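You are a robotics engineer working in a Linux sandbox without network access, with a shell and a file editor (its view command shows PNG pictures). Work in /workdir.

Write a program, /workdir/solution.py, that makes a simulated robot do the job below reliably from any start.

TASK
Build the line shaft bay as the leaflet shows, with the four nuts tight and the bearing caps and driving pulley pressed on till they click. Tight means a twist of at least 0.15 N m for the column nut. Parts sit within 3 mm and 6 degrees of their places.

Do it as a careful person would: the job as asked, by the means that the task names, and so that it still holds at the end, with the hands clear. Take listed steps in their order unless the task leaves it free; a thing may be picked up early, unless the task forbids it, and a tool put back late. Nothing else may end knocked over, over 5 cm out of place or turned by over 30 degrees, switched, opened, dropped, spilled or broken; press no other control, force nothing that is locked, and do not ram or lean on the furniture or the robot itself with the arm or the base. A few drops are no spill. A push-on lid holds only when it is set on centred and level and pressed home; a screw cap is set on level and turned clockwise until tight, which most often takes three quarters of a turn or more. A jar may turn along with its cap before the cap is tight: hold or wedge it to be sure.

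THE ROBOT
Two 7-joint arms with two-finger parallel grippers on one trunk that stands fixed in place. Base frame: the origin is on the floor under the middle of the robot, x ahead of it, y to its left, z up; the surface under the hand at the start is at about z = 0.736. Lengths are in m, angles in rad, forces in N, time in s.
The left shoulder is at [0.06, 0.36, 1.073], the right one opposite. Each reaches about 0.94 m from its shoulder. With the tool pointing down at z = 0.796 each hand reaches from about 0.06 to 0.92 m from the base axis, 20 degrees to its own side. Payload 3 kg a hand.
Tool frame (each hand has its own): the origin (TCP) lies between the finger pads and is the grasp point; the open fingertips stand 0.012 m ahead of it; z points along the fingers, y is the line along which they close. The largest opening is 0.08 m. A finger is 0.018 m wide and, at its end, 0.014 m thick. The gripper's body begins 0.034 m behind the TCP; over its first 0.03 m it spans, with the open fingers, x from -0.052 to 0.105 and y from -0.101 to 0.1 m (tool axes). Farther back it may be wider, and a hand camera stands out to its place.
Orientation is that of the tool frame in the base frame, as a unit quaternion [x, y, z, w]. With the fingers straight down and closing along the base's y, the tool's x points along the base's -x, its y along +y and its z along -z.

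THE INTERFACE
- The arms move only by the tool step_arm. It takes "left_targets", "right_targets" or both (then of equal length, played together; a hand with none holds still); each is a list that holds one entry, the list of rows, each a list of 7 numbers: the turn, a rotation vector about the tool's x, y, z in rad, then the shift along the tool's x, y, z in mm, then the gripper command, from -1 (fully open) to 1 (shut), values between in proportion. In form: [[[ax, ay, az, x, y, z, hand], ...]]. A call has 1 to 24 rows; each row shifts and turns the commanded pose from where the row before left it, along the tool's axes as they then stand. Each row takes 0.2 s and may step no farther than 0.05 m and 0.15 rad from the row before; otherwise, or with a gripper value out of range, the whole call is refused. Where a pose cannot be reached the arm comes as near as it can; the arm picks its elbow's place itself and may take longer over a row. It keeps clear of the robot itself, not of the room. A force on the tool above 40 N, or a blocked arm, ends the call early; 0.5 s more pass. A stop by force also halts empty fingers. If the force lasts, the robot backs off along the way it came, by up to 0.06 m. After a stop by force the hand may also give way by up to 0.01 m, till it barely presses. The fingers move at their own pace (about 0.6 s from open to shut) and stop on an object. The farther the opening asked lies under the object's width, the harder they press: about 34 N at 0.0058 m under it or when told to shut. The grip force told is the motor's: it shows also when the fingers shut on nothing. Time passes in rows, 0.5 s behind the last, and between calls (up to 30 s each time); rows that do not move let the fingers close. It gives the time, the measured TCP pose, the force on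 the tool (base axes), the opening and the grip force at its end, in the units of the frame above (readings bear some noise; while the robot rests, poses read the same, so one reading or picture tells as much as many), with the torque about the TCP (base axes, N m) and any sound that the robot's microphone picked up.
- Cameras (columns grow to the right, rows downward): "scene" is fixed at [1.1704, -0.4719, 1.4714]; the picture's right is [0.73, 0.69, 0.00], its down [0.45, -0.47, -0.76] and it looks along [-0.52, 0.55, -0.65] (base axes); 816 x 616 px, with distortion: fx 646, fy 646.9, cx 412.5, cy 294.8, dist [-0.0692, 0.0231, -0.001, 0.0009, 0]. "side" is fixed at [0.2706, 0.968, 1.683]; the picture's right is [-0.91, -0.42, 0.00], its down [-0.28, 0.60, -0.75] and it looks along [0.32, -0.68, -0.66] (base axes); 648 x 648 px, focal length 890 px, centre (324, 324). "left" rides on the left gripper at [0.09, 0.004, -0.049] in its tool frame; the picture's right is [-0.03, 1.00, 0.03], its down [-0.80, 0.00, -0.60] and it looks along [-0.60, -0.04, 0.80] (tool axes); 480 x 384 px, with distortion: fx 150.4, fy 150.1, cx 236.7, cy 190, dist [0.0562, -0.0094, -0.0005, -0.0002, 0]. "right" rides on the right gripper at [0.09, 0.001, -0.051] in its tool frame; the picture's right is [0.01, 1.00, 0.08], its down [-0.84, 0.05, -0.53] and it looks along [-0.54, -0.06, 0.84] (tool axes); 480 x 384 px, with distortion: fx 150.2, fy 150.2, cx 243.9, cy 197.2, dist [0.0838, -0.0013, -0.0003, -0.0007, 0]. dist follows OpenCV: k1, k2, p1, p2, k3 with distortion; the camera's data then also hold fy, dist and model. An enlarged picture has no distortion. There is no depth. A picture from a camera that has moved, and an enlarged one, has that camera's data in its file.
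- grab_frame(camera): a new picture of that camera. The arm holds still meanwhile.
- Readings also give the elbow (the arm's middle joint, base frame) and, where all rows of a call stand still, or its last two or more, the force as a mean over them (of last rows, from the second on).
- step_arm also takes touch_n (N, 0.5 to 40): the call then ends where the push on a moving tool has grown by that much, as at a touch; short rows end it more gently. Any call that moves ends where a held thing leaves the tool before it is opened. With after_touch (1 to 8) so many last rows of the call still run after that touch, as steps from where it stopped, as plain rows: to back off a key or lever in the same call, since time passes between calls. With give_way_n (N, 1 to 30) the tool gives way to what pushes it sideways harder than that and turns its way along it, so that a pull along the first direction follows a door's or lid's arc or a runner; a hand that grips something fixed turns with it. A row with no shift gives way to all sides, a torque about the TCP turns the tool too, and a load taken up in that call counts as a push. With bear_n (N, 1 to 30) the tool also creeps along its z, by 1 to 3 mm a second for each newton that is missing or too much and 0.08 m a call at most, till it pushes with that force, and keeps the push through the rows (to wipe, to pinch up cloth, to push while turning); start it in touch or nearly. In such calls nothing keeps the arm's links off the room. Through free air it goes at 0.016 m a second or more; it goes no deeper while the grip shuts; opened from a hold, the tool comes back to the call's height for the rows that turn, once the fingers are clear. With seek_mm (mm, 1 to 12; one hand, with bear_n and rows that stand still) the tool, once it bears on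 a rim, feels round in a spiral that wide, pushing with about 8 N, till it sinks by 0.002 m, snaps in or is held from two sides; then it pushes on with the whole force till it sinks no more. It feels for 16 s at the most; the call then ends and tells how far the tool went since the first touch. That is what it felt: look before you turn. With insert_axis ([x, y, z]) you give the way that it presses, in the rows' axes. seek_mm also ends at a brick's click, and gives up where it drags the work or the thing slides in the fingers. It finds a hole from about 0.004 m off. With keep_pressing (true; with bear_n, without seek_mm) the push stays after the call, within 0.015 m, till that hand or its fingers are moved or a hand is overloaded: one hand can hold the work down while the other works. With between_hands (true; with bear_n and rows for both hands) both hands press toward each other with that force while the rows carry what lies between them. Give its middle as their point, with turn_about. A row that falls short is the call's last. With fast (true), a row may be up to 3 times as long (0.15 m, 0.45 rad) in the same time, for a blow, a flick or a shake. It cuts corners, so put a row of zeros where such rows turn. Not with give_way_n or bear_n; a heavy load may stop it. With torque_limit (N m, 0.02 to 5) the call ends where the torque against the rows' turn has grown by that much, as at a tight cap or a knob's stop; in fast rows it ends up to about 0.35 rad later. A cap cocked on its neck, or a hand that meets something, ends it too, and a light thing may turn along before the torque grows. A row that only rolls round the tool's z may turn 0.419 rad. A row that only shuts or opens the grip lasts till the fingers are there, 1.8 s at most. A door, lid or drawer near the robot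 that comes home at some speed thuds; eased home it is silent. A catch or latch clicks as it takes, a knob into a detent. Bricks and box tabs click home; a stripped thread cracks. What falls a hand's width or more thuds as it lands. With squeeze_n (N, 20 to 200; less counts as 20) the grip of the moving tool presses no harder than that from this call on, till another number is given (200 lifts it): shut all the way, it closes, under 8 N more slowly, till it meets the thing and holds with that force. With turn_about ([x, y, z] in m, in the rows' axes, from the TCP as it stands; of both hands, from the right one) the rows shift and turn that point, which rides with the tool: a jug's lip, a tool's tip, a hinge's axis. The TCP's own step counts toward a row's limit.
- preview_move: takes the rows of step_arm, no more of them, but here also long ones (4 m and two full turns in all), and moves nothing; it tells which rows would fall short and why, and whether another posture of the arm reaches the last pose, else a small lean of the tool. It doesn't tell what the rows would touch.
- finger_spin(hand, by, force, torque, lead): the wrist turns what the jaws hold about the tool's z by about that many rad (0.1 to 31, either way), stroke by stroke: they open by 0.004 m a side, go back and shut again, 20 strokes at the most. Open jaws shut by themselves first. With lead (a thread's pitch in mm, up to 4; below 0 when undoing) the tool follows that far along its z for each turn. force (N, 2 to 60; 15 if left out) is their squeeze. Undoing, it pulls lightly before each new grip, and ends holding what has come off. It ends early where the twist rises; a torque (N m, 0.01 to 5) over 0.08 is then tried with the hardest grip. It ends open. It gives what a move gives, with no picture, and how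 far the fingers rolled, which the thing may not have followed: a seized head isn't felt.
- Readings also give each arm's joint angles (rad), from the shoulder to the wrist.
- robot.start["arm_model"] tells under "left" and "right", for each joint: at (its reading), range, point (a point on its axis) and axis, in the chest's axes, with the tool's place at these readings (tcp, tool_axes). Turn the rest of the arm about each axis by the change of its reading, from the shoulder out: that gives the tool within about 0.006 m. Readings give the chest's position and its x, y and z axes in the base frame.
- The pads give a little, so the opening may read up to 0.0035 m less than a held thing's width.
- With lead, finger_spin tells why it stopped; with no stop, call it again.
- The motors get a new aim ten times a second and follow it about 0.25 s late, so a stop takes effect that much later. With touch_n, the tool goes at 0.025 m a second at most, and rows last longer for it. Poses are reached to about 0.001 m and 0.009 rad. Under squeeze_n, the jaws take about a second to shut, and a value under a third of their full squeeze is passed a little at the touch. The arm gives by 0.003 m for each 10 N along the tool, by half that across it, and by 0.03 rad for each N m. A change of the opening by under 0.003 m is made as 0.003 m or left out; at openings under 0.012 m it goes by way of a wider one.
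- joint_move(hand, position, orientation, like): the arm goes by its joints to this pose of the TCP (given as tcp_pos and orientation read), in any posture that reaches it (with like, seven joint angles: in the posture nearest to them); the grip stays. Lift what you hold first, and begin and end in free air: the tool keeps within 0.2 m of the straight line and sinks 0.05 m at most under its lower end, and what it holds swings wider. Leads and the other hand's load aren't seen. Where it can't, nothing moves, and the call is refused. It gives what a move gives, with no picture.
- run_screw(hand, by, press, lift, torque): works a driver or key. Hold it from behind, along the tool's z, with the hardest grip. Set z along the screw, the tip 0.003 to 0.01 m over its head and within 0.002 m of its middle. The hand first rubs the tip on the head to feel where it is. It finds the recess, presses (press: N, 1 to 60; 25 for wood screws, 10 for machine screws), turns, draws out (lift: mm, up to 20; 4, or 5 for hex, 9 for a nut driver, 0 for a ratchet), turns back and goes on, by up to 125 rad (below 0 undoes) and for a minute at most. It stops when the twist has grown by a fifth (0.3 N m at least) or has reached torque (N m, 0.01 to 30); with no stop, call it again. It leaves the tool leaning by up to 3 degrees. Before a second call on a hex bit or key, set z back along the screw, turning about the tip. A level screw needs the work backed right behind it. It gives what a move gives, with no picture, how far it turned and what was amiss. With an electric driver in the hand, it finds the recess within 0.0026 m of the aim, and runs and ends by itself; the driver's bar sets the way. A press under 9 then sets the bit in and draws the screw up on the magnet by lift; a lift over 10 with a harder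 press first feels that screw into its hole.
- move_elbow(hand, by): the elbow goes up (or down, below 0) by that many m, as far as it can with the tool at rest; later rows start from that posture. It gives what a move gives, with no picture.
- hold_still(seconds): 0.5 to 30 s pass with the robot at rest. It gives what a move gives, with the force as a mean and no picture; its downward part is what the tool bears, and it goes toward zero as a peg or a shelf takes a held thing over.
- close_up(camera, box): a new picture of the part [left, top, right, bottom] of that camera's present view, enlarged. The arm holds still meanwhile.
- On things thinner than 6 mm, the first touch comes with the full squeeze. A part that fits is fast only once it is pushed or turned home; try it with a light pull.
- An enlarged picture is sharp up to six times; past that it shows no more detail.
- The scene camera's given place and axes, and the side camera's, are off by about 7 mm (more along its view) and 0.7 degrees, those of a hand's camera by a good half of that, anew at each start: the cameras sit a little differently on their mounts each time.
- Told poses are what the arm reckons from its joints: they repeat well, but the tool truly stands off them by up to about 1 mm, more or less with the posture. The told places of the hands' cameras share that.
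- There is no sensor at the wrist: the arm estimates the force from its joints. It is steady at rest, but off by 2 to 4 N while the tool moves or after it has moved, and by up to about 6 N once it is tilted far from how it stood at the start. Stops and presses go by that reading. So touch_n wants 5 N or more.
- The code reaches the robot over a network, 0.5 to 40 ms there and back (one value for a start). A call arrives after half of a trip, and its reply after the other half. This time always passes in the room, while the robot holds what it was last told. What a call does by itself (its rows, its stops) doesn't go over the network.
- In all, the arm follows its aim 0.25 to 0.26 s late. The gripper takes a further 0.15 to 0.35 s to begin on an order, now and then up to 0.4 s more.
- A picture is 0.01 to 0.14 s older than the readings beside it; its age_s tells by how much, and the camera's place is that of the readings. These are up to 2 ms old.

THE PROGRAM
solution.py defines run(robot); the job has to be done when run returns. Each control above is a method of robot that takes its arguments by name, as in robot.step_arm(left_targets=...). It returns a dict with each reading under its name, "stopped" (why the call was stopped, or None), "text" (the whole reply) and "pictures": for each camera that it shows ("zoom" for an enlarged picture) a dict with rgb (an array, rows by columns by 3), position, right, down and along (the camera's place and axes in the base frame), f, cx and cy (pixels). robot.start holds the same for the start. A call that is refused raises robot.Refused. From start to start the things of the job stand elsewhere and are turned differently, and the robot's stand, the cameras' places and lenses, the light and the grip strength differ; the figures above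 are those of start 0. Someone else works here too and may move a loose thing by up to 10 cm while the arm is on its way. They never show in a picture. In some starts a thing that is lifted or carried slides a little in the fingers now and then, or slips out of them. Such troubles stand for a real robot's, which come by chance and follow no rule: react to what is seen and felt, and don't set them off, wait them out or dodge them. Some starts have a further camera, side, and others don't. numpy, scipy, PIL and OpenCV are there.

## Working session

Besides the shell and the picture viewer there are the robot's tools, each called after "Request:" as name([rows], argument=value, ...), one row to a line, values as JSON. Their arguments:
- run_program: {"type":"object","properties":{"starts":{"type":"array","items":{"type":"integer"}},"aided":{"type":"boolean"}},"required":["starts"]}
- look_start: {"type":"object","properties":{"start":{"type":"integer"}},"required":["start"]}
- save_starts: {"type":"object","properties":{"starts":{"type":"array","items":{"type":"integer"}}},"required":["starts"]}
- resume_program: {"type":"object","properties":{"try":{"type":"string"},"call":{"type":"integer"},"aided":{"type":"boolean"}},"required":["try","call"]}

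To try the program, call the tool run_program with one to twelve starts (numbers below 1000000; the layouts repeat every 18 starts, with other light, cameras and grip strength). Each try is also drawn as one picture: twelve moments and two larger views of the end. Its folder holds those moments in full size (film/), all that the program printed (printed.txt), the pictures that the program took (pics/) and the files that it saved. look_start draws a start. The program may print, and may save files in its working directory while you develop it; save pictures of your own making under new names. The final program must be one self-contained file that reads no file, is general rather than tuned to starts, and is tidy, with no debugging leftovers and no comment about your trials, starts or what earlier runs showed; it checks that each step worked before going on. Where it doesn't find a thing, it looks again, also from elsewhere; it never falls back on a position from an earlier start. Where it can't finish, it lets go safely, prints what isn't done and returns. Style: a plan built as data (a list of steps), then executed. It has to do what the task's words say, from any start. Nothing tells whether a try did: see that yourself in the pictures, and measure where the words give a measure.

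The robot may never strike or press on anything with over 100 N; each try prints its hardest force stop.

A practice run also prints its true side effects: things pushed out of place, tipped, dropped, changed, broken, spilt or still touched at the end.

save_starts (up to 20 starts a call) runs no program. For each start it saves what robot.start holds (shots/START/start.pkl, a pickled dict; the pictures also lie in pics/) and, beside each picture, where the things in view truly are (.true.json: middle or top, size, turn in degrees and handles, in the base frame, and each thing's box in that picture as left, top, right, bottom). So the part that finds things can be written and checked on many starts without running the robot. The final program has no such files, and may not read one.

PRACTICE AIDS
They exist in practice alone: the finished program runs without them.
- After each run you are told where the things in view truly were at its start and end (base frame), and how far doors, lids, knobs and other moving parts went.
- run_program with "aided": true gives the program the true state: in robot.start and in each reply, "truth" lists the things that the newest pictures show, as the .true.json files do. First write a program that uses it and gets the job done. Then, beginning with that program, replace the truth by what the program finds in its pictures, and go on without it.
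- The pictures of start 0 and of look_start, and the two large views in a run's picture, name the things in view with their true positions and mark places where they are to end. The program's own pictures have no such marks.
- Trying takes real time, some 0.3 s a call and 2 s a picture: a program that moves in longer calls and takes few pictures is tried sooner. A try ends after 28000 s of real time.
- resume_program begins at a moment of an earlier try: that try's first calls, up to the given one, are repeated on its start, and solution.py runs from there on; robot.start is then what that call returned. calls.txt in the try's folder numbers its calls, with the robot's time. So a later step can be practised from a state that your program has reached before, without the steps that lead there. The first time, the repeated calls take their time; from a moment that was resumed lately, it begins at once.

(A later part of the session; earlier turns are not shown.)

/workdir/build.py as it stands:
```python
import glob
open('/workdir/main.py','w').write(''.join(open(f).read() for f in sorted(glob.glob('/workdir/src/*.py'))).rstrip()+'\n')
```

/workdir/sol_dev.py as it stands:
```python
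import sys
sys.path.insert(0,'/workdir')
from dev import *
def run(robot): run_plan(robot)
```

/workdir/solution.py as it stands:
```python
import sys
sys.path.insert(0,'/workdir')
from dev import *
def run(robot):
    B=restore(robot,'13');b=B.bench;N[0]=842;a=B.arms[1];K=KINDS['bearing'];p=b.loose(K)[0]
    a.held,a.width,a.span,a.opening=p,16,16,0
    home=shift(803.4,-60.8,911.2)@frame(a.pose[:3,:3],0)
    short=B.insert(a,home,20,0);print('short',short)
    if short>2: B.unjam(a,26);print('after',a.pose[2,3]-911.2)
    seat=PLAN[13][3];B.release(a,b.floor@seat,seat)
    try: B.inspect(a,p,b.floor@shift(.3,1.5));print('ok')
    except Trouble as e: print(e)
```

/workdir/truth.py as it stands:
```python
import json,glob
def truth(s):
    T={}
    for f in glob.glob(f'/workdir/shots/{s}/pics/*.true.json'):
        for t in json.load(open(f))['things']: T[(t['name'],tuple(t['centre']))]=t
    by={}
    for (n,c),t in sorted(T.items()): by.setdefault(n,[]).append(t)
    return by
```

```bash
cd /workdir && cat src/40_arm.py src/70_skills.py src/80_plan.py
```

```text
# ---------------------------------------------------------------- the arms

OPEN, SHUT = 80.0, 0.0
DESCENT = 13.0      # the longest step down in one row, so that the arm can stop gently
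UPPER_ARM, FOREARM, WRIST_OFFSET, WRIST_RADIUS, HAND_LENGTH = 326.6, 392.8, 88.0, 50.0, 207.0


class Arm:
    """One arm with its gripper and its camera."""

    def __init__(self, rig, side):
        self.rig, self.side = rig, side
        self.sign = 1 if side == "left" else -1
        start = rig.robot.start
        self.shoulder = 1000 * (np.array(start["chest position"]) + start["arm_model"][side]["point"][0])
        self.posture = self.reading("joint angles")
        self.lens = start["pictures"][side]
        self.mount = inverse(self.pose) @ camera_pose(self.lens)
        self.camera_error = np.zeros(6)
        self.white = np.ones(3, np.float32)
        self.opening = OPEN
        self.settled, self.busy = True, False
        self.held, self.width, self.span = None, 0.0, 0.0
        self.grasp = None       # the held part's pose in the tool frame
        self.errand = ()        # where it can be put back and where it is to go

    # readings

    def reading(self, name):
        return self.rig.readings[f"{self.side}_{name}"]

    @property
    def pose(self):
        return frame(Rotation.from_quat(self.reading("orientation")).as_matrix(), 1000 * np.array(self.reading("tcp_pos")))

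    @property
    def gap(self):
        return 1000 * self.reading("finger_gap")

    @property
    def force(self):
        return np.array(self.reading("contact_force"))

    @property
    def twist(self):
        return self.reading("moment")[2]

    @property
    def grips_part(self):
        return abs(self.gap - self.width + 1) < 3

    @property
    def contorted(self):
        """Whether the upper arm has rolled far, which takes the shoulder towards its stop."""
        return abs(self.reading("joint angles")[2]) > 1

    # reach, for one pose or a stack of them

    def to_wrist(self, pose):
        """The line from the shoulder to the wrist."""
        along = pose[..., :3, 2]
        flange = pose[..., :3, 3] - HAND_LENGTH * along - self.shoulder
        across = flange - along * (flange * along).sum(-1, keepdims=True)
        return flange - WRIST_OFFSET * across / np.linalg.norm(across, axis=-1, keepdims=True)

    def wrist_axis(self, pose):
        """Points along the wrist's hinge, whose housing stands out to the arm's inner side."""
        line = self.to_wrist(pose)
        inward = self.sign * np.cross(pose[:3, 2], line)
        return self.shoulder + line + np.outer((0, 40, 80), inward / np.linalg.norm(inward))

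    def slack(self, pose):
        """How much farther the arm could stretch."""
        return UPPER_ARM + FOREARM - np.linalg.norm(self.to_wrist(pose), axis=-1)

    def outward(self, point):
        return bearing_of(point - self.shoulder)

    def roll(self, pose):
        """The last joint's angle, about; it runs from -209 to 119 degrees."""
        return wrap(self.sign * (hand_yaw(pose) - bearing_of(self.to_wrist(pose))) + 45) - 45

    def bends(self, pose):
        """How far the tool is bent down from the line of the forearm, and how far aside."""
        x, y, z = np.moveaxis(self.to_wrist(pose), -1, 0)
        u, v, w = np.moveaxis(pose[..., :3, 2], -1, 0)
        flat, length = np.hypot(x, y), np.sqrt(x * x + y * y + z * z)
        elbow = np.arccos(np.clip((length ** 2 + FOREARM ** 2 - UPPER_ARM ** 2) / (2 * length * FOREARM), -1, 1))
        forearm = np.arctan2(-z, flat) + elbow + np.radians(12)
        down, aside = -w * np.cos(forearm) - (u * x + v * y) / flat * np.sin(forearm), (v * x - u * y) / flat
        return np.degrees(np.arcsin(np.clip([down, abs(aside)], -1, 1)))

    def reaches(self, pose, slack=6):
        (down, aside), roll = self.bends(pose), self.roll(pose)
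        return ((self.slack(pose) >= slack) & (down > -12) & (aside - 200 < roll) & (roll < 108 - aside)
                & (self.sign * pose[..., 1, 3] > -260) & (pose[..., 2, 2] < -0.24))

    def drawn_in(self, pose, slack=4):
        """The pose, brought towards the shoulder as far as is needed to reach it."""
        for _ in range(6):
            lack = slack - self.slack(pose)
            if lack < 0.05:
                break
            pose = turn(z=self.outward(pose[:3, 3])) @ shift(-lack) @ turn(z=-self.outward(pose[:3, 3])) @ pose
        return pose

    # moves

    def rows(self, poses, step):
        """Rows that lead from where the tool is through the poses; None gives a row that stands still."""
        rows, here, grip = [], self.pose, 1 - self.opening / 40
        for pose in poses:
            if pose is None:
                rows.append([0, 0, 0, 0, 0, 0, grip])
                continue
            only_rolls = np.allclose(here[:, 2:], pose[:, 2:], atol=1e-7)
            count = int(np.ceil(max(distance(here, pose) / step, (here - pose)[2, 3] / DESCENT,
                                    angle_between(here, pose) / (23 if only_rolls else 8), 0.01)))
            stops = [blend(here, pose, k / count) for k in range(count + 1)]
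            for a, b in zip(stops, stops[1:]):
                rows.append([*np.radians(turn_between(a, b)), *apply(inverse(a), b[:3, 3]), grip])
            here = pose
        return [[round(float(value), 6) for value in row] for row in rows]

    def move(self, *poses, step=40.0, opening=None, **options):
        """Set the fingers, if asked, and go straight through the poses; returns why the arm stopped early, or None."""
        if opening is not None:
            self.opening, poses = float(np.clip(opening, SHUT, OPEN)), (None, *poses)
        rows = self.rows(poses, step)
        self.settled = False
        for first in range(0, len(rows), 24):
            stopped = self.rig.call("step_arm", **{f"{self.side}_targets": [rows[first:first + 24]]}, **options)["stopped"]
            if self.held and not self.grips_part:
                raise Trouble(f"the {self.held.kind.name} slipped out of the fingers")
            if stopped:
                break
        return stopped

    def glide(self, *poses, **options):
        """A move in which nothing is to be touched."""
        stopped = self.move(*poses, **options)
        if stopped:
            raise Blocked(f"the {self.side} arm was stopped: {stopped}")

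    def bear_down(self, force, **options):
        """Press straight down with a force, however the hand leans."""
        self.move(None, None, None, bear_n=force, insert_axis=[float(value) for value in -self.pose[2, :3]], **options)

    def ease_off(self, force):
        """Take back what the arm has given under such a push."""
        self.glide(shift(z=2.5 + 0.35 * force) @ self.pose, step=5)

    def sweep(self, start, goal, via=()):
        """Poses from start to goal, by way of some points, that turn the wrist the way round that its range allows."""
        yaw = hand_yaw(start)
        swing = (self.sign * (self.roll(goal) - self.roll(start))
                 + wrap(bearing_of(self.to_wrist(goal)) - bearing_of(self.to_wrist(start))))
        first, last = turn(z=-yaw) @ start, turn(z=-yaw - swing) @ goal
        corners = np.vstack([start[:3, 3], *via, goal[:3, 3]])
        run = np.r_[0, np.linalg.norm(np.diff(corners, axis=0), axis=1).cumsum()]
        count = int(max(run[-1] / 36, (abs(swing) + angle_between(first, last)) / 7.5)) + 2
        return [self.drawn_in(frame((turn(z=yaw + swing * share) @ blend(first, last, share))[:3, :3],
                                    [np.interp(share * run[-1], run, values) for values in corners.T]))
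                for share in np.linspace(0, 1, count)]

    def expect(self, pose, within):
        if distance(self.pose, pose) > within or angle_between(self.pose, pose) > within:
            raise Trouble(f"the {self.side} arm fell short of its aim")

    def arrive(self, pose):
        """Go to a pose nearby and, unless something is in the way, take out what the joints' friction leaves over."""
        force = self.force
        self.glide(blend(self.pose, pose, 1 - 5 / max(5, distance(self.pose, pose))), pose, step=15)
        for _ in range(2):
            if np.linalg.norm((self.pose - pose)[:3, 3] * (1, 1, 0.5)) > 0.8 and np.linalg.norm(self.force - force) < 9:
                self.glide(blend(self.pose, pose, 0.7))
        self.expect(pose, 3.5)

    def straighten(self):
        """Bring the arm back to its usual posture, if there is a way."""
        with contextlib.suppress(Trouble):
            self.rig.call("joint_move", hand=self.side, position=list(self.reading("tcp_pos")),
                          orientation=list(self.reading("orientation")), like=list(self.posture))

    def settle(self):
        if not self.settled:
            self.rig.call("hold_still", seconds=0.5)
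            self.settled = True

    # pictures

    def camera_at(self, pose):
        return pose @ self.mount @ nudge(self.camera_error)

    def raw_pixels(self, points, pose):
        lens = self.lens
        local = apply(inverse(self.camera_at(pose)), points)
        local[:, 2] = np.maximum(local[:, 2], 0.4 * np.linalg.norm(local[:, :2], axis=1))
        matrix = np.array([[lens["f"], 0, lens["cx"]], [0, lens.get("fy", lens["f"]), lens["cy"]], [0, 0, 1]], float)
        bend = np.array(lens.get("dist", np.zeros(5)), float)
        return cv2.projectPoints(local[:, None], np.zeros(3), np.zeros(3), matrix, bend)[0][:, 0]

    def look(self, points=None):
        """An enlarged picture that just holds the points, or the whole view."""
        self.settle()
        size = np.array(self.lens["rgb"].shape[1::-1])
        low, high = np.zeros(2), size
        if points is not None:
            pixels = np.clip(self.raw_pixels(points, self.pose), 0, size)
            half = size / 2 * np.clip((1.1 * np.ptp(pixels, axis=0) / size).max(), 1 / 6, 1)
            centre = np.clip((pixels.min(0) + pixels.max(0)) / 2, half, size - half)
            low, high = centre - half, centre + half
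        reply = self.rig.call("close_up", camera=self.side, box=[int(round(value)) for value in (*low, *high)])
        return View(reply["pictures"]["zoom"], self)


class Rig:
    """The robot, its latest readings and the sounds heard so far."""

    def __init__(self, robot):
        self.robot, self.readings, self.sounds = robot, dict(robot.start), []
        self.arms = [Arm(self, "left"), Arm(self, "right")]

    def call(self, control, **arguments):
        try:
            reply = getattr(self.robot, control)(**arguments)
        except self.robot.Refused as refusal:
            raise Trouble(f"{control} was refused: {refusal}") from refusal
        self.readings.update(reply)
        if reply.get("heard"):
            self.sounds.append(str(reply["heard"]))
        return reply

    def close_in(self, step):
        """Shift the left hand by a short step and, at the same time, the right one against it."""
        targets = {}
        for arm in self.arms:
            arm.settled = False
            targets[f"{arm.side}_targets"] = [arm.rows([shift(*arm.sign * step) @ arm.pose], 40)]
        self.call("step_arm", **targets)

    def pinch(self, axis):
        """The force with which the hands press towards each other along an axis."""
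        return sum(-arm.sign * arm.force for arm in self.arms) @ axis / 2

    @property
    def clicked(self):
        return any("snap" in sound or "click" in sound for sound in self.sounds)


# ---------------------------------------------------------------- handling the parts

HOME = 2.0       # a part is in its seat when the hand has come so near to where it should be
THREAD = 2250.0  # a little over the turn that takes a nut down its stud
TIGHT = 0.17     # a little over the twist, in N m, that it has to bear


class Builder(Surveyor):
    """Takes parts, puts them in their seats and makes them fast."""

    # seeing closely

    def sight(self, arm, part, views, span):
        """Add a picture of a loose part to the views and correct its pose; a part that has gone is forgotten."""
        views.append(arm.look(part.surround(span + 4)))
        pose, met = best_fit(part.shape, part.turnings(12 if len(views) == 1 else 0, 1.5), views, span,
                             part.doubt(2, 1, 3), self.hiders(part))
        if met < LIKELY:
            self.forget(part)
            raise Trouble(f"the {part.kind.name} is not where it was")
        part.pose, part.met = pose, 1.0

    def forget(self, part):
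        self.bench.parts.remove(part)
        self.last_seen = part.pose

    def sight_held(self, arm):
        """Measure how the held part sits in the fingers; returns whether it was made out there."""
        def best_of(guesses, spread, best, margin):
            for guess in guesses:
                found = fit(part.shape, guess, views, spread, reaches=(2,) + FINE, axes=arm.pose)
                best = found if found[1] > best[1] + margin else best
            return best

        part, firm = arm.held, (0.7, 0.3, 0.5, 0.3, 0.7, 0.4)
        arm.settle()
        part.pose = arm.pose @ arm.grasp
        views = [arm.look(part.surround(8))]
        if np.ptp(part.shape.corners, axis=0).max() > 80:
            views += [arm.look(apply(part.pose @ shift(*joint), slab(50, 50, -22, 22))) for joint in part.kind.joints]
        pose, met = best_of([part.pose], firm, (part.pose, 0.0), 0)
        pose, met = best_of([shift(z=-sag) @ part.pose for sag in (2, 4, 6)], firm, (pose, met), 0.04)
        if met < 0.65:
            pitches = [arm.pose @ turn(y=pitch) @ arm.grasp for pitch in np.arange(-30, 31, 1.5)]
            finds = search(part.shape, pitches, views, 12, plane=arm.pose[:3, [0, 2]].T)
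            pose, met = best_of(finds, (2, 0.3, 2, 0.5, 3, 0.8), (pose, met), 0.08)
        if met > 0.25:
            arm.grasp = inverse(arm.pose) @ pose
        return met > LIKELY

    def sight_floor(self, arm):
        """Follow the floor if it has shifted a little."""
        bench = self.bench
        view, hiders = arm.look(apply(bench.floor, slab(270, 196, 10, 30))), self.hiders(Thing(DECK, bench.floor))
        floor, met = fit(DECK, bench.floor, [view], (3, 3, 0, 0, 0, 1.5), hiders, WIDE)
        if met > SURE and np.abs(apply(floor, FLOOR.corners) - apply(bench.floor, FLOOR.corners)).max() > 2.5:
            bench.place_floor(floor)

    def sight_seat(self, arm, kind, seat, views):
        """Add pictures of the places where a part is to sit; returns the floor's pose as they tell it."""
        floor, joints, seat = self.bench.floor, apply(seat, kind.joints), shift(*seat[:3, 3])
        views += [arm.look(apply(floor, joint + slab(52, 52, -18, 18))) for joint in joints]
        supports = [thing for thing in self.bench.things()
                    if thing.seat is not None and thing.shape in kind.on and room_round(thing.shape, thing.seat, joints) < 25]

        def placer(camera, thing, own):
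            return lambda x: (camera, floor @ seat @ nudge(x) @ inverse(seat) @ thing.seat @ nudge(x[own:]))
< truncated lines 318-416 >
...here if it may have settled otherwise."""
        part = way.part
        self.take(way)
        self.set_down(way.arm, way.goal)
        part.lie = part.stand
        if way.grip.makeshift or part.fallen:
            self.forget(part)
            self.find_parts()

    def fetch(self, kind, seat, arms):
        """Get a part into a hand that reaches the seat with it; returns the arm and the seat as the part will lie."""
        for _ in range(8):
            way, direct = self.bench.choose(kind, seat, arms)
            if direct:
                self.take(way)
                self.rig.sounds.clear()
                return way.arm, inverse(self.bench.floor) @ way.goal
            if not way:
                break
            self.relay(way)
        for part in self.bench.loose(kind):
            self.forget(part)
        raise Trouble(f"no hand can bring a {kind.name} to its place")

    # the steps of the plan

    def make_room(self):
        """Move the parts aside that lie too close to where the frames will stand."""
        for way in itertools.islice(iter(self.bench.precaution, None), len(self.bench.parts)):
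            self.relay(way)

    def line_up(self, arm, kind, seat):
        """Bring the held part just over its seat; returns the floor's pose as this hand sees it there."""
        views, goal = [], self.bench.floor @ seat
        swing = self.bench.askance(arm, shift(z=kind.depth + 50) @ goal @ inverse(arm.grasp) @ shift(y=20), goal[:3, 3])
        self.travel(arm, swing[0])
        self.sight_floor(arm)
        floor = self.sight_seat(arm, kind, seat, views)
        arm.glide(*swing, arm.drawn_in(shift(z=kind.depth + 10) @ floor @ seat @ inverse(arm.grasp)), step=20)
        self.sight_held(arm)
        floor = self.sight_seat(arm, kind, seat, views)
        arm.arrive(shift(z=kind.depth + 2) @ floor @ seat @ inverse(arm.grasp))
        return floor

    @staticmethod
    def insert(arm, home, force, search_width):
        """Push the held part down, easing off between the pushes; returns how far the hand is short of home."""
        arm.move(shift(z=-0.5) @ home, step=3, touch_n=7)
        for options in ({}, {}, {"seek_mm": search_width} if search_width else {}):
            arm.bear_down(force, **options)
            if arm.pose[2, 3] < home[2, 3] + HOME:
                break
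            arm.ease_off(force)
        return arm.pose[2, 3] - home[2, 3]

    @staticmethod
    def unjam(arm, force):
        """Open the fingers, so that a part which sticks in its seat can right itself, and push it again."""
        part, arm.held = arm.held, None
        arm.move(opening=arm.span + 5)
        arm.move(opening=SHUT)
        arm.held = part
        arm.bear_down(force)

    def place(self, kind, seat):
        """Put a part into its seat and return it. Once it has entered it is not drawn back, lest it lift the frame."""
        arm, seat = self.fetch(kind, seat, self.arms)
        for search_width in (0, 2, 3):
            floor = self.line_up(arm, kind, seat)
            home = floor @ seat @ inverse(arm.grasp)
            short = self.insert(arm, home, kind.push, search_width)
            if short < min(kind.depth - 1.3, 8) or self.rig.clicked:
                if short > HOME and not self.rig.clicked:
                    self.unjam(arm, kind.push + 6)
                part = self.release(arm, self.bench.floor @ seat, seat)
                if not self.rig.clicked:
                    self.inspect(arm, part, floor)
                return part
            arm.glide(arm.drawn_in(shift(z=kind.depth + 5) @ home), step=5)
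        raise Trouble(f"the {kind.name} does not go into its seat")

    def screw_on(self, kind, seat):
        """Set a nut on its stud and turn it, stroke by stroke, till it bears the twist that is asked for."""
        nut, opening = self.bench.seated(kind, seat) or self.place(kind, shift(z=6) @ seat), 33
        axis = shift(*(self.bench.floor @ seat)[:3, 3])
        arm, stroke = self.bench.stroke(nut, axis, opening)
        aside = stroke[:min(len(stroke) // 2, 12) + 1:3]
        self.travel(arm, shift(z=50) @ axis @ aside[-1])
        arm.move(opening=opening)
        view = arm.look(nut.surround(8))
        arm.glide(*(arm.drawn_in(shift(z=25) @ axis @ pose) for pose in aside[::-1]))
        axis[:2, 3] = self.locate(nut, [view, arm.look(nut.surround(8))])[:2, 3]
        arm.arrive(axis @ stroke[0])
        stroke, arm.width = [axis @ pose for pose in stroke], 24
        swing, poses = NOTCH * (len(stroke) - 1), stroke[:-1:3] + stroke[-1:]
        for turned_by in np.arange(swing, THREAD + 900, swing):
            arm.glide(*(shift(z=-0.8) @ pose for pose in poses), opening=SHUT)
            if not arm.grips_part:
                self.forget(nut)
                raise Trouble("the nut is not on its stud")
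            arm.glide(*poses[::-1], opening=opening)
            if turned_by > THREAD and self.try_twist(arm, stroke[:5], opening) > TIGHT:
                arm.glide(arm.drawn_in(shift(z=30) @ arm.pose), step=15)
                nut.pose, nut.seat = self.bench.floor @ seat, seat
                if self.locate(nut, [arm.look(nut.surround(8))])[2, 3] < nut.pose[2, 3] + 3:
                    return
                break
        raise Trouble("the nut is not tight on the girder")

    @staticmethod
    def try_twist(arm, poses, opening):
        """The twist that a nut bears without turning, from a short try at each of the poses."""
        twists = []
        for pose, onward in zip(poses, poses[1:]):
            arm.glide(pose)
            arm.glide(*(blend(pose, onward, share) for share in np.arange(0, 0.5, 0.07)), opening=SHUT)
            loaded = arm.twist
            arm.move(opening=opening)
            twists.append(loaded - arm.twist)
        arm.glide(*poses[-2::-1])
        return np.mean(sorted(twists)[-2:])

    def snap_on(self, kind, seat):
        """Set a cap on its bearing and push it down with the shut fingertips till it clicks."""
        cap = self.bench.seated(kind, seat) or self.place(kind, shift(z=1) @ seat)
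        top = shift(*apply(cap.pose, (0, 0, cap.shape.high[2])))
        poses = [top @ hand_pose((0, 0, 0), yaw, lean) @ shift(z=-12) for yaw in AROUND for lean in (0, 10, 20)]
        arm, pose = self.bench.best_pose(poses, SHUT, self.arms, cap)
        self.travel(arm, shift(z=30) @ pose)
        pose = self.locate(cap, [arm.look(cap.surround(8))]) @ inverse(cap.pose) @ pose
        arm.move(opening=SHUT)
        arm.arrive(shift(z=3) @ pose)
        for force in (20, 28, 36):
            arm.bear_down(force)
            if self.rig.clicked:
                break
        arm.glide(arm.drawn_in(shift(z=30) @ pose), step=15)
        if not self.rig.clicked:
            raise Trouble("the cap did not click")

    def sight_end(self, arm, part, end, pose):
        """Look at a part at an end of the shaft, from above and from beside a pose in the end's frame.

        The end's x points along the shaft. Returns its pose as this hand sees it.
        """
        floor, region = self.bench.floor, apply(self.bench.floor @ end, slab(60, 60, -22, 22))
        self.travel(arm, floor @ shift(z=80) @ end @ shift(-25) @ pose)
        view = arm.look(region)
        arm.glide(arm.drawn_in(floor @ shift(0, -70, 35) @ end @ shift(-30) @ pose), step=20)
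        return self.locate(part, [view, arm.look(region)]) @ inverse(part.pose) @ floor @ end

    def touch_end(self, arm, part, end, opening, leans):
        """Put the side of the fingertips against a part at an end of the shaft, and keep them there."""
        place = self.bench.floor @ end
        poses = [place @ turn(x=roll) @ hand_pose((0, 0, 0), 0, lean) @ shift(9, 0, -9) for roll in ROLLS for lean in leans]
        pose = inverse(place) @ self.bench.best_pose(poses, opening, [arm], part)[1]
        place = self.sight_end(arm, part, end, pose)
        arm.glide(place @ shift(-25, 0, 20) @ pose, place @ shift(-8) @ pose, step=15, opening=opening)
        arm.arrive(place @ shift(-0.5) @ pose)
        arm.busy = True

    def back_shaft(self):
        """Hold the left hand behind the shaft's left end, if it is not there yet."""
        if not self.arms[0].busy:
            self.touch_end(self.arms[0], self.bench.shaft, SHAFT_SEAT @ shift(SHAFT.low[0]), SHUT, (0, 15, 30))

    def squeeze(self, force):
        """Press both hands towards each other along the shaft, up to a force or a click, and ease off again."""
        axis = self.bench.floor[:3, 0]
        for _ in range(30):
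            if self.rig.clicked or self.rig.pinch(axis) > force:
                break
            self.rig.close_in(0.8 * axis)
        for _ in range(2):
            self.rig.close_in(-0.45 * max(0, self.rig.pinch(axis)) * axis)

    def slide_on(self, arm, seat):
        """Slide the held pulley onto the shaft's end; returns the pulley."""
        end, axis = level(*seat[:3, 3], 180), self.bench.floor[:3, 0]
        floor = self.sight_end(arm, self.bench.shaft, end, inverse(end) @ seat @ inverse(arm.grasp)) @ inverse(end)
        arm.busy = True
        self.back_shaft()
        self.sight_held(arm)
        home = floor @ seat @ inverse(arm.grasp)
        arm.glide(shift(*axis * 26) @ home, step=15)
        arm.arrive(shift(*axis * 21) @ home)
        arm.move(shift(*-axis) @ home, step=3, touch_n=7)
        self.squeeze(12)
        if (arm.pose - home)[:3, 3] @ axis > 8:
            arm.glide(shift(*axis * 26) @ home, step=5)
            raise Trouble("the pulley does not go onto the shaft")
        return self.release(arm, self.bench.floor @ seat, seat)

    def push_home(self, arm, pulley):
        """Push the pulley's hub with the fingertips and draw both hands back; returns whether it has clicked."""
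        if not self.rig.clicked:
            self.back_shaft()
            self.touch_end(arm, pulley, shift(11) @ level(*pulley.seat[:3, 3], 180), 12, (20, 30))
            self.squeeze(28)
        self.rig.close_in(-6 * self.bench.floor[:3, 0])
        for either in self.arms:
            either.busy = False
        return self.rig.clicked

    def turn_round(self, arm, pulley):
        """Draw the pulley off the shaft, stand it on the table and take it from the other side before it can roll."""
        way, poses = self.bench.half_turn(pulley, arm)
        self.reach(way)
        pulley.seat, pulley.lie = None, PULLEY_LIES[1]
        self.grasp(way, self.bench.floor[:3, 0])
        self.lower(arm, way.goal)
        pulley.pose, arm.held = way.goal @ turn(z=180), None
        arm.move(None, None, None, opening=arm.span + 3)
        arm.glide(*poses, opening=OPEN)
        self.grasp(way)

    def press_on(self, kind, seat):
        """Put the pulley on and press it till it clicks. Its faces look alike, but it clicks only one way round."""
        arm, pulley = self.arms[1], self.bench.seated(kind, seat)
        if not pulley:
            pulley = self.slide_on(arm, shift(-25) @ self.fetch(kind, shift(25) @ seat, [arm])[1])
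        if not self.push_home(arm, pulley):
            seat = pulley.seat
            self.turn_round(arm, pulley)
            if not self.push_home(arm, self.slide_on(arm, seat)):
                raise Trouble("the pulley did not click")

    # after a trouble

    def let_go(self):
        """Lift the hands off the work and put back what they hold."""
        for arm in self.arms:
            if arm.held and not arm.grips_part:
                part, arm.held = arm.held, None
                part.pose = arm.pose @ arm.grasp
                if distance(part.pose, arm.errand[1]) < part.kind.depth + 3:
                    part.pose = arm.errand[1]
                else:
                    self.forget(part)
            if arm.pose[2, 3] < self.bench.table + 220:
                above = shift(z=40) @ arm.pose if arm.held else lifted(arm.pose, 40)
                arm.move(arm.drawn_in(above), step=10, opening=None if arm.held else arm.gap + 8)
            arm.busy = False
        for arm in self.arms:
            try:
                if arm.held:
                    self.set_down(arm, arm.errand[0])
            except Blocked:
                if arm.held:
                    self.forget(self.release(arm, arm.pose @ arm.grasp))

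    def recover(self):
        """Get ready for another attempt: empty the hands and look for what is missing."""
        self.let_go()
        if self.floor_moved:
            self.find_floor(0)
        if self.bench.parts:
            self.find_parts()

    def withdraw(self):
        self.let_go()
        for arm in sorted(self.arms, key=lambda arm: -arm.pose[2, 3]):
            self.rest(arm)


# ---------------------------------------------------------------- the plan

FRAMES = {"left": -FRAME_X, "right": FRAME_X}
CORNERS = {f"{row} {side}": (x, y) for row, y in (("far", STUD_Y), ("near", -STUD_Y)) for side, x in FRAMES.items()}

# Each step: its name, what is done, and to which kind of part at which seat in the floor's frame.
PLAN = [
    ("finding the parts", Builder.survey),
    ("making room", Builder.make_room),
    *[(f"{name} column", Builder.place, KINDS["column"], shift(x, y, DECK_Z)) for name, (x, y) in CORNERS.items()],
    *[(f"{name} girder", Builder.place, KINDS["girder"], shift(x, 0, CAPITAL_Z)) for name, x in FRAMES.items()],
    *[(f"{name} nut", Builder.screw_on, KINDS["nut"], shift(x, y, GIRDER_TOP_Z)) for name, (x, y) in CORNERS.items()],
    *[(f"{name} bearing", Builder.place, KINDS["bearing"], shift(x, 0, GIRDER_TOP_Z)) for name, x in FRAMES.items()],
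    ("line shaft", Builder.place, KINDS["shaft"], SHAFT_SEAT),
    *[(f"{name} cap", Builder.snap_on, KINDS["cap"], shift(x, 0, CHEEK_Z)) for name, x in FRAMES.items()],
    ("driving pulley", Builder.press_on, KINDS["pulley"], SHAFT_SEAT @ shift(PULLEY_X)),
]
ATTEMPTS, BLOCKED_ATTEMPTS = 10, 3


def attempt(name, action, recover):
    """Try an action till it works, a few times at the most; returns whether it did."""
    troubles = []
    while len(troubles) < ATTEMPTS and sum(isinstance(trouble, Blocked) for trouble in troubles) < BLOCKED_ATTEMPTS:
        try:
            if troubles:
                recover()
            action()
            return True
        except Trouble as trouble:
            troubles.append(trouble)
            print(f"{name}: {trouble}")
    return False


def execute(builder, plan):
    """Work through the plan as far as it goes; returns the names of the steps that are left."""
    for index, (name, action, *arguments) in enumerate(plan):
        if not attempt(name, lambda: action(builder, *arguments), builder.recover):
            return [step[0] for step in plan[index:]]
    return []


def run(robot):
    builder = Builder(robot)
    left = execute(builder, PLAN)
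    attempt("clearing the hands", builder.withdraw, builder.let_go)
    print(f"Not done: {', '.join(left)}." if left else "The line shaft bay is built.")
```

```bash
cd /workdir && python3 build.py && cp sol_dev.py solution.py && cp -r src old/src_052 && cat dev.py
```

```text
"""Development hooks: logging, overlay pictures, truth in place of the survey."""
import sys,os,pickle,time,inspect
sys.path.insert(0,'/workdir')
import main
from main import *
from truth import truth
np.set_printoptions(precision=2,suppress=True,linewidth=200)
LOG=open('log.txt','w');N=[0,0];T0=time.time()
def log(*a): print(*a,file=LOG,flush=True)
def start_no(): return int(os.getcwd().split('start')[-1].split('_')[0])
def p6(T): return np.r_[T[:3,3],Rotation.from_matrix(T[:3,:3]).as_rotvec(degrees=True)]
def who(n=2):
    out=[];f=sys._getframe(n)
    while f and len(out)<3:
        nm=f.f_code.co_name
        if nm[0]!='<' and nm not in('best_fit','fit','move','glide','settle','w','bear_down','close_in','attempt','execute','run_plan','run','_run_code','_run_module_code','run_path','main'): out.append(nm)
        f=f.f_back
    return '<'.join(out)
_call=Rig.call
def call(self,control,**kw):
    r=_call(self,control,**kw);N[0]+=1
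    sd=kw.get('hand') or kw.get('camera') or ('left' if 'left_targets' in kw else 'right' if 'right_targets' in kw else getattr(self,'last','right'))
    self.last=sd
    if control=='close_up':
        import json
        os.makedirs('raw',exist_ok=True);pc=r['pictures']['zoom'];cv2.imwrite(f'raw/{N[0]}.jpg',pc['rgb'][...,::-1],[1,96])
        json.dump({k:np.asarray(v).tolist() for k,v in pc.items() if k!='rgb'},open(f'raw/{N[0]}.json','w'))
    if control not in('close_up','grab_frame'):
        a=self.arms[sd=='right'];e=0
        ex={k:v for k,v in kw.items() if 'targets' not in k and k not in('seconds','insert_axis')}
        lines=[l for l in r['text'].splitlines() if not l.startswith(('left_','right_','t:','chest')) and 'joints allow' not in l and 'stops so far' not in l]
        if 'left_targets' in kw and 'right_targets' in kw: lines.append(f"R p{self.arms[1].pose[:3,3].round(1)} F{self.arms[1].force.round(1)} g{self.arms[1].gap:.1f}")
        if who().startswith('go'): lines.insert(0,'J'+str(np.round(a.reading('joint angles'),1)))
        log(f"#{N[0]} t{r['t']:.0f} {control[:4]} {sd[0]} {who()} {ex or ''} p{a.pose[:3,3].round(1)} F{a.force.round(1)} M{a.twist:.2f} g{a.gap:.1f}/{a.reading('gripper_force'):.0f}", ' | '.join(lines)[:300])
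    return r
Rig.call=call
_adjust=main.adjust
def shape_name(sh): return next((k for k,v in vars(main).items() if v is sh),'PAD')
LAST=[None,0]
def adjust_(sights,spread,reaches,*more):
    x,met,l=_adjust(sights,spread,reaches,*more)
    key=(N[0],who().split('<')[0],sights[-1].shape if sights else None)
    if key==LAST[0] and key[1] in('sight_seat','locate','sight') and met<LAST[1]: return x,met,l
    LAST[:]=key,met
    if not DRAW[0] or (who().startswith('identify') and met<.45): return x,met,l
    N[1]+=1;os.makedirs('ov',exist_ok=True);ims=[]
    ims={}
    for s in sights:
        v=s.view;cam,pose=s.place(x)
        if id(v) not in ims: ims[id(v)]=(255*(np.clip(v.rgb,0,255)/255)**.8).astype(np.uint8)
        _,px,_,_=v.edges(s.shape,v.pose@inverse(cam)@pose,s.others,s.of_hand)
        for q in px.round().astype(int): ims[id(v)][q[1],q[0]]=(0,255,0) if s.shape is not COLUMN else (255,0,255)
    cv2.imwrite(f'ov/{N[1]:03d}.jpg',np.hstack(list(ims.values())[-4:])[...,::-1],[1,92])
    log(f"   fit{N[1]} @{N[0]} {who()} {shape_name(sights[-1].shape)} met {met:.2f} len {l:.0f} x {x}")
    return x,met,l
DRAW=[True]
main.adjust=adjust_
def save(B,tag):
    st=dict(n=N[0],floor=B.bench.floor,table=B.bench.table,top=B.bench.top,sounds=B.rig.sounds,
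        parts=[(p.kind.name,p.pose,p.seat,p.kind.lies.index(p.lie)) for p in B.bench.parts],fix=[(shape_name(p.shape),p.pose) for p in B.bench.fixtures],
        arms=[dict(camera_error=a.camera_error,white=a.white,opening=a.opening,width=a.width,grasp=a.grasp,mount=a.mount,lens=a.lens,posture=a.posture,shoulder=a.shoulder,held=B.bench.parts.index(a.held) if a.held else None) for a in B.arms])
    os.makedirs('/workdir/states',exist_ok=True)
    pickle.dump(st,open(f'/workdir/states/{start_no()}_{tag}.pkl','wb'));log('== saved',tag,'call',N[0],'real',round(time.time()-T0))
def restore(robot,tag):
    st=pickle.load(open(f'/workdir/states/{start_no()}_{tag}.pkl','rb'));N[0]=st['n']
    s0=pickle.load(open('/workdir/shots/0/start.pkl','rb'))
    class R:
        start={**s0,**robot.start,'pictures':s0['pictures']}
        def __getattr__(s,k): return getattr(robot,k)
    B=Builder(R());b=B.bench;b.floor,b.table,b.top,B.rig.sounds=st['floor'],st['table'],st['top'],st['sounds']
    b.parts=[Thing(KINDS[k].shape,p,KINDS[k],KINDS[k].lies[sum(l)],s) for k,p,s,*l in st['parts']];b.fixtures=[Thing(getattr(main,k),p) for k,p in st['fix']]
    for a,d in zip(B.arms,st['arms']):
        vars(a).update(d);a.held=None if d['held'] is None else b.parts[d['held']]
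    return B
def run_plan(robot,first=0,last=99):
    import traceback
    B=restore(robot,str(first)) if first else Builder(robot)
    def pr(*a): log('!!',*a);print(N[0],*a)
    main.print=pr
    try:
        for k,step in list(enumerate(PLAN))[first:last]:
            if k: save(B,str(k))
            log('=====',k,step[0])
            if execute(B,[step]): pr('FAILED',k);break
        attempt('clear',B.withdraw,B.let_go)
    except RuntimeError as e: pr("FAILED",e)
    except Exception: pr(traceback.format_exc())
    print('calls',N[0],'real',round(time.time()-T0));log('END')
    return B
def lie_no(p): return p.kind.lies.index(p.lie) if p.lie in p.kind.lies else -1
_identify=Surveyor.identify
def identify(self,arm,guesses):
    n=len(self.bench.parts);mets=[];bf=main.best_fit
    def w(*a,**k):
        r=bf(*a,**k);mets.append(r[1]);return r
    main.best_fit=w
    try: _identify(self,arm,guesses)
    finally: main.best_fit=bf
    log('   ID',guesses[0].middle[:2].round(),' '.join(f'{g.kind.name[:3]}{lie_no(g)}:{m:.2f}' for g,m in zip(guesses,mets)),'=>',' '.join(f'{g.met:.2f}' for g in guesses) if any(g.met>m+.005 for g,m in zip(guesses,mets)) else '','ADDED' if len(self.bench.parts)>n else '')
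Surveyor.identify=identify
_take=Builder.reach
def take(self,way,*a):
    p=way.part;f=lambda T:f'{T[:3,3].round()} yaw{hand_yaw(T):.0f} tilt{tilt_of(T@DOWN):.0f} roll{way.arm.roll(T):.0f} bend{way.arm.bends(T).round()} slack{way.arm.slack(T):.0f}'
    log('  TAKE',p.kind.name,lie_no(p),way.arm.side,f'w{way.grip.width:.0f} cost{way.cost:.0f}{" PINCH"*way.grip.makeshift}',f(way.start@way.grip.entry),'->',f(way.goal@way.grip.pose))
    _take(self,way,*a)
Builder.reach=take
def topple(B,p,rng,axes=np.eye(4),tip=68,holds=None):
    b=B.bench;K=p.kind;old=p.lie
    p.lie=fallen(K.shape,axes,tip,holds)
    spots=b.all_spots(p,p.lie.tipped);rng.shuffle(spots)
    w=next(w for i in range(0,len(spots),5) if (w:=b.transfer(p,p.pose,p.lie,spots[i:i+5],B.arms)))
    B.relay(w);return b.parts[-1]
```

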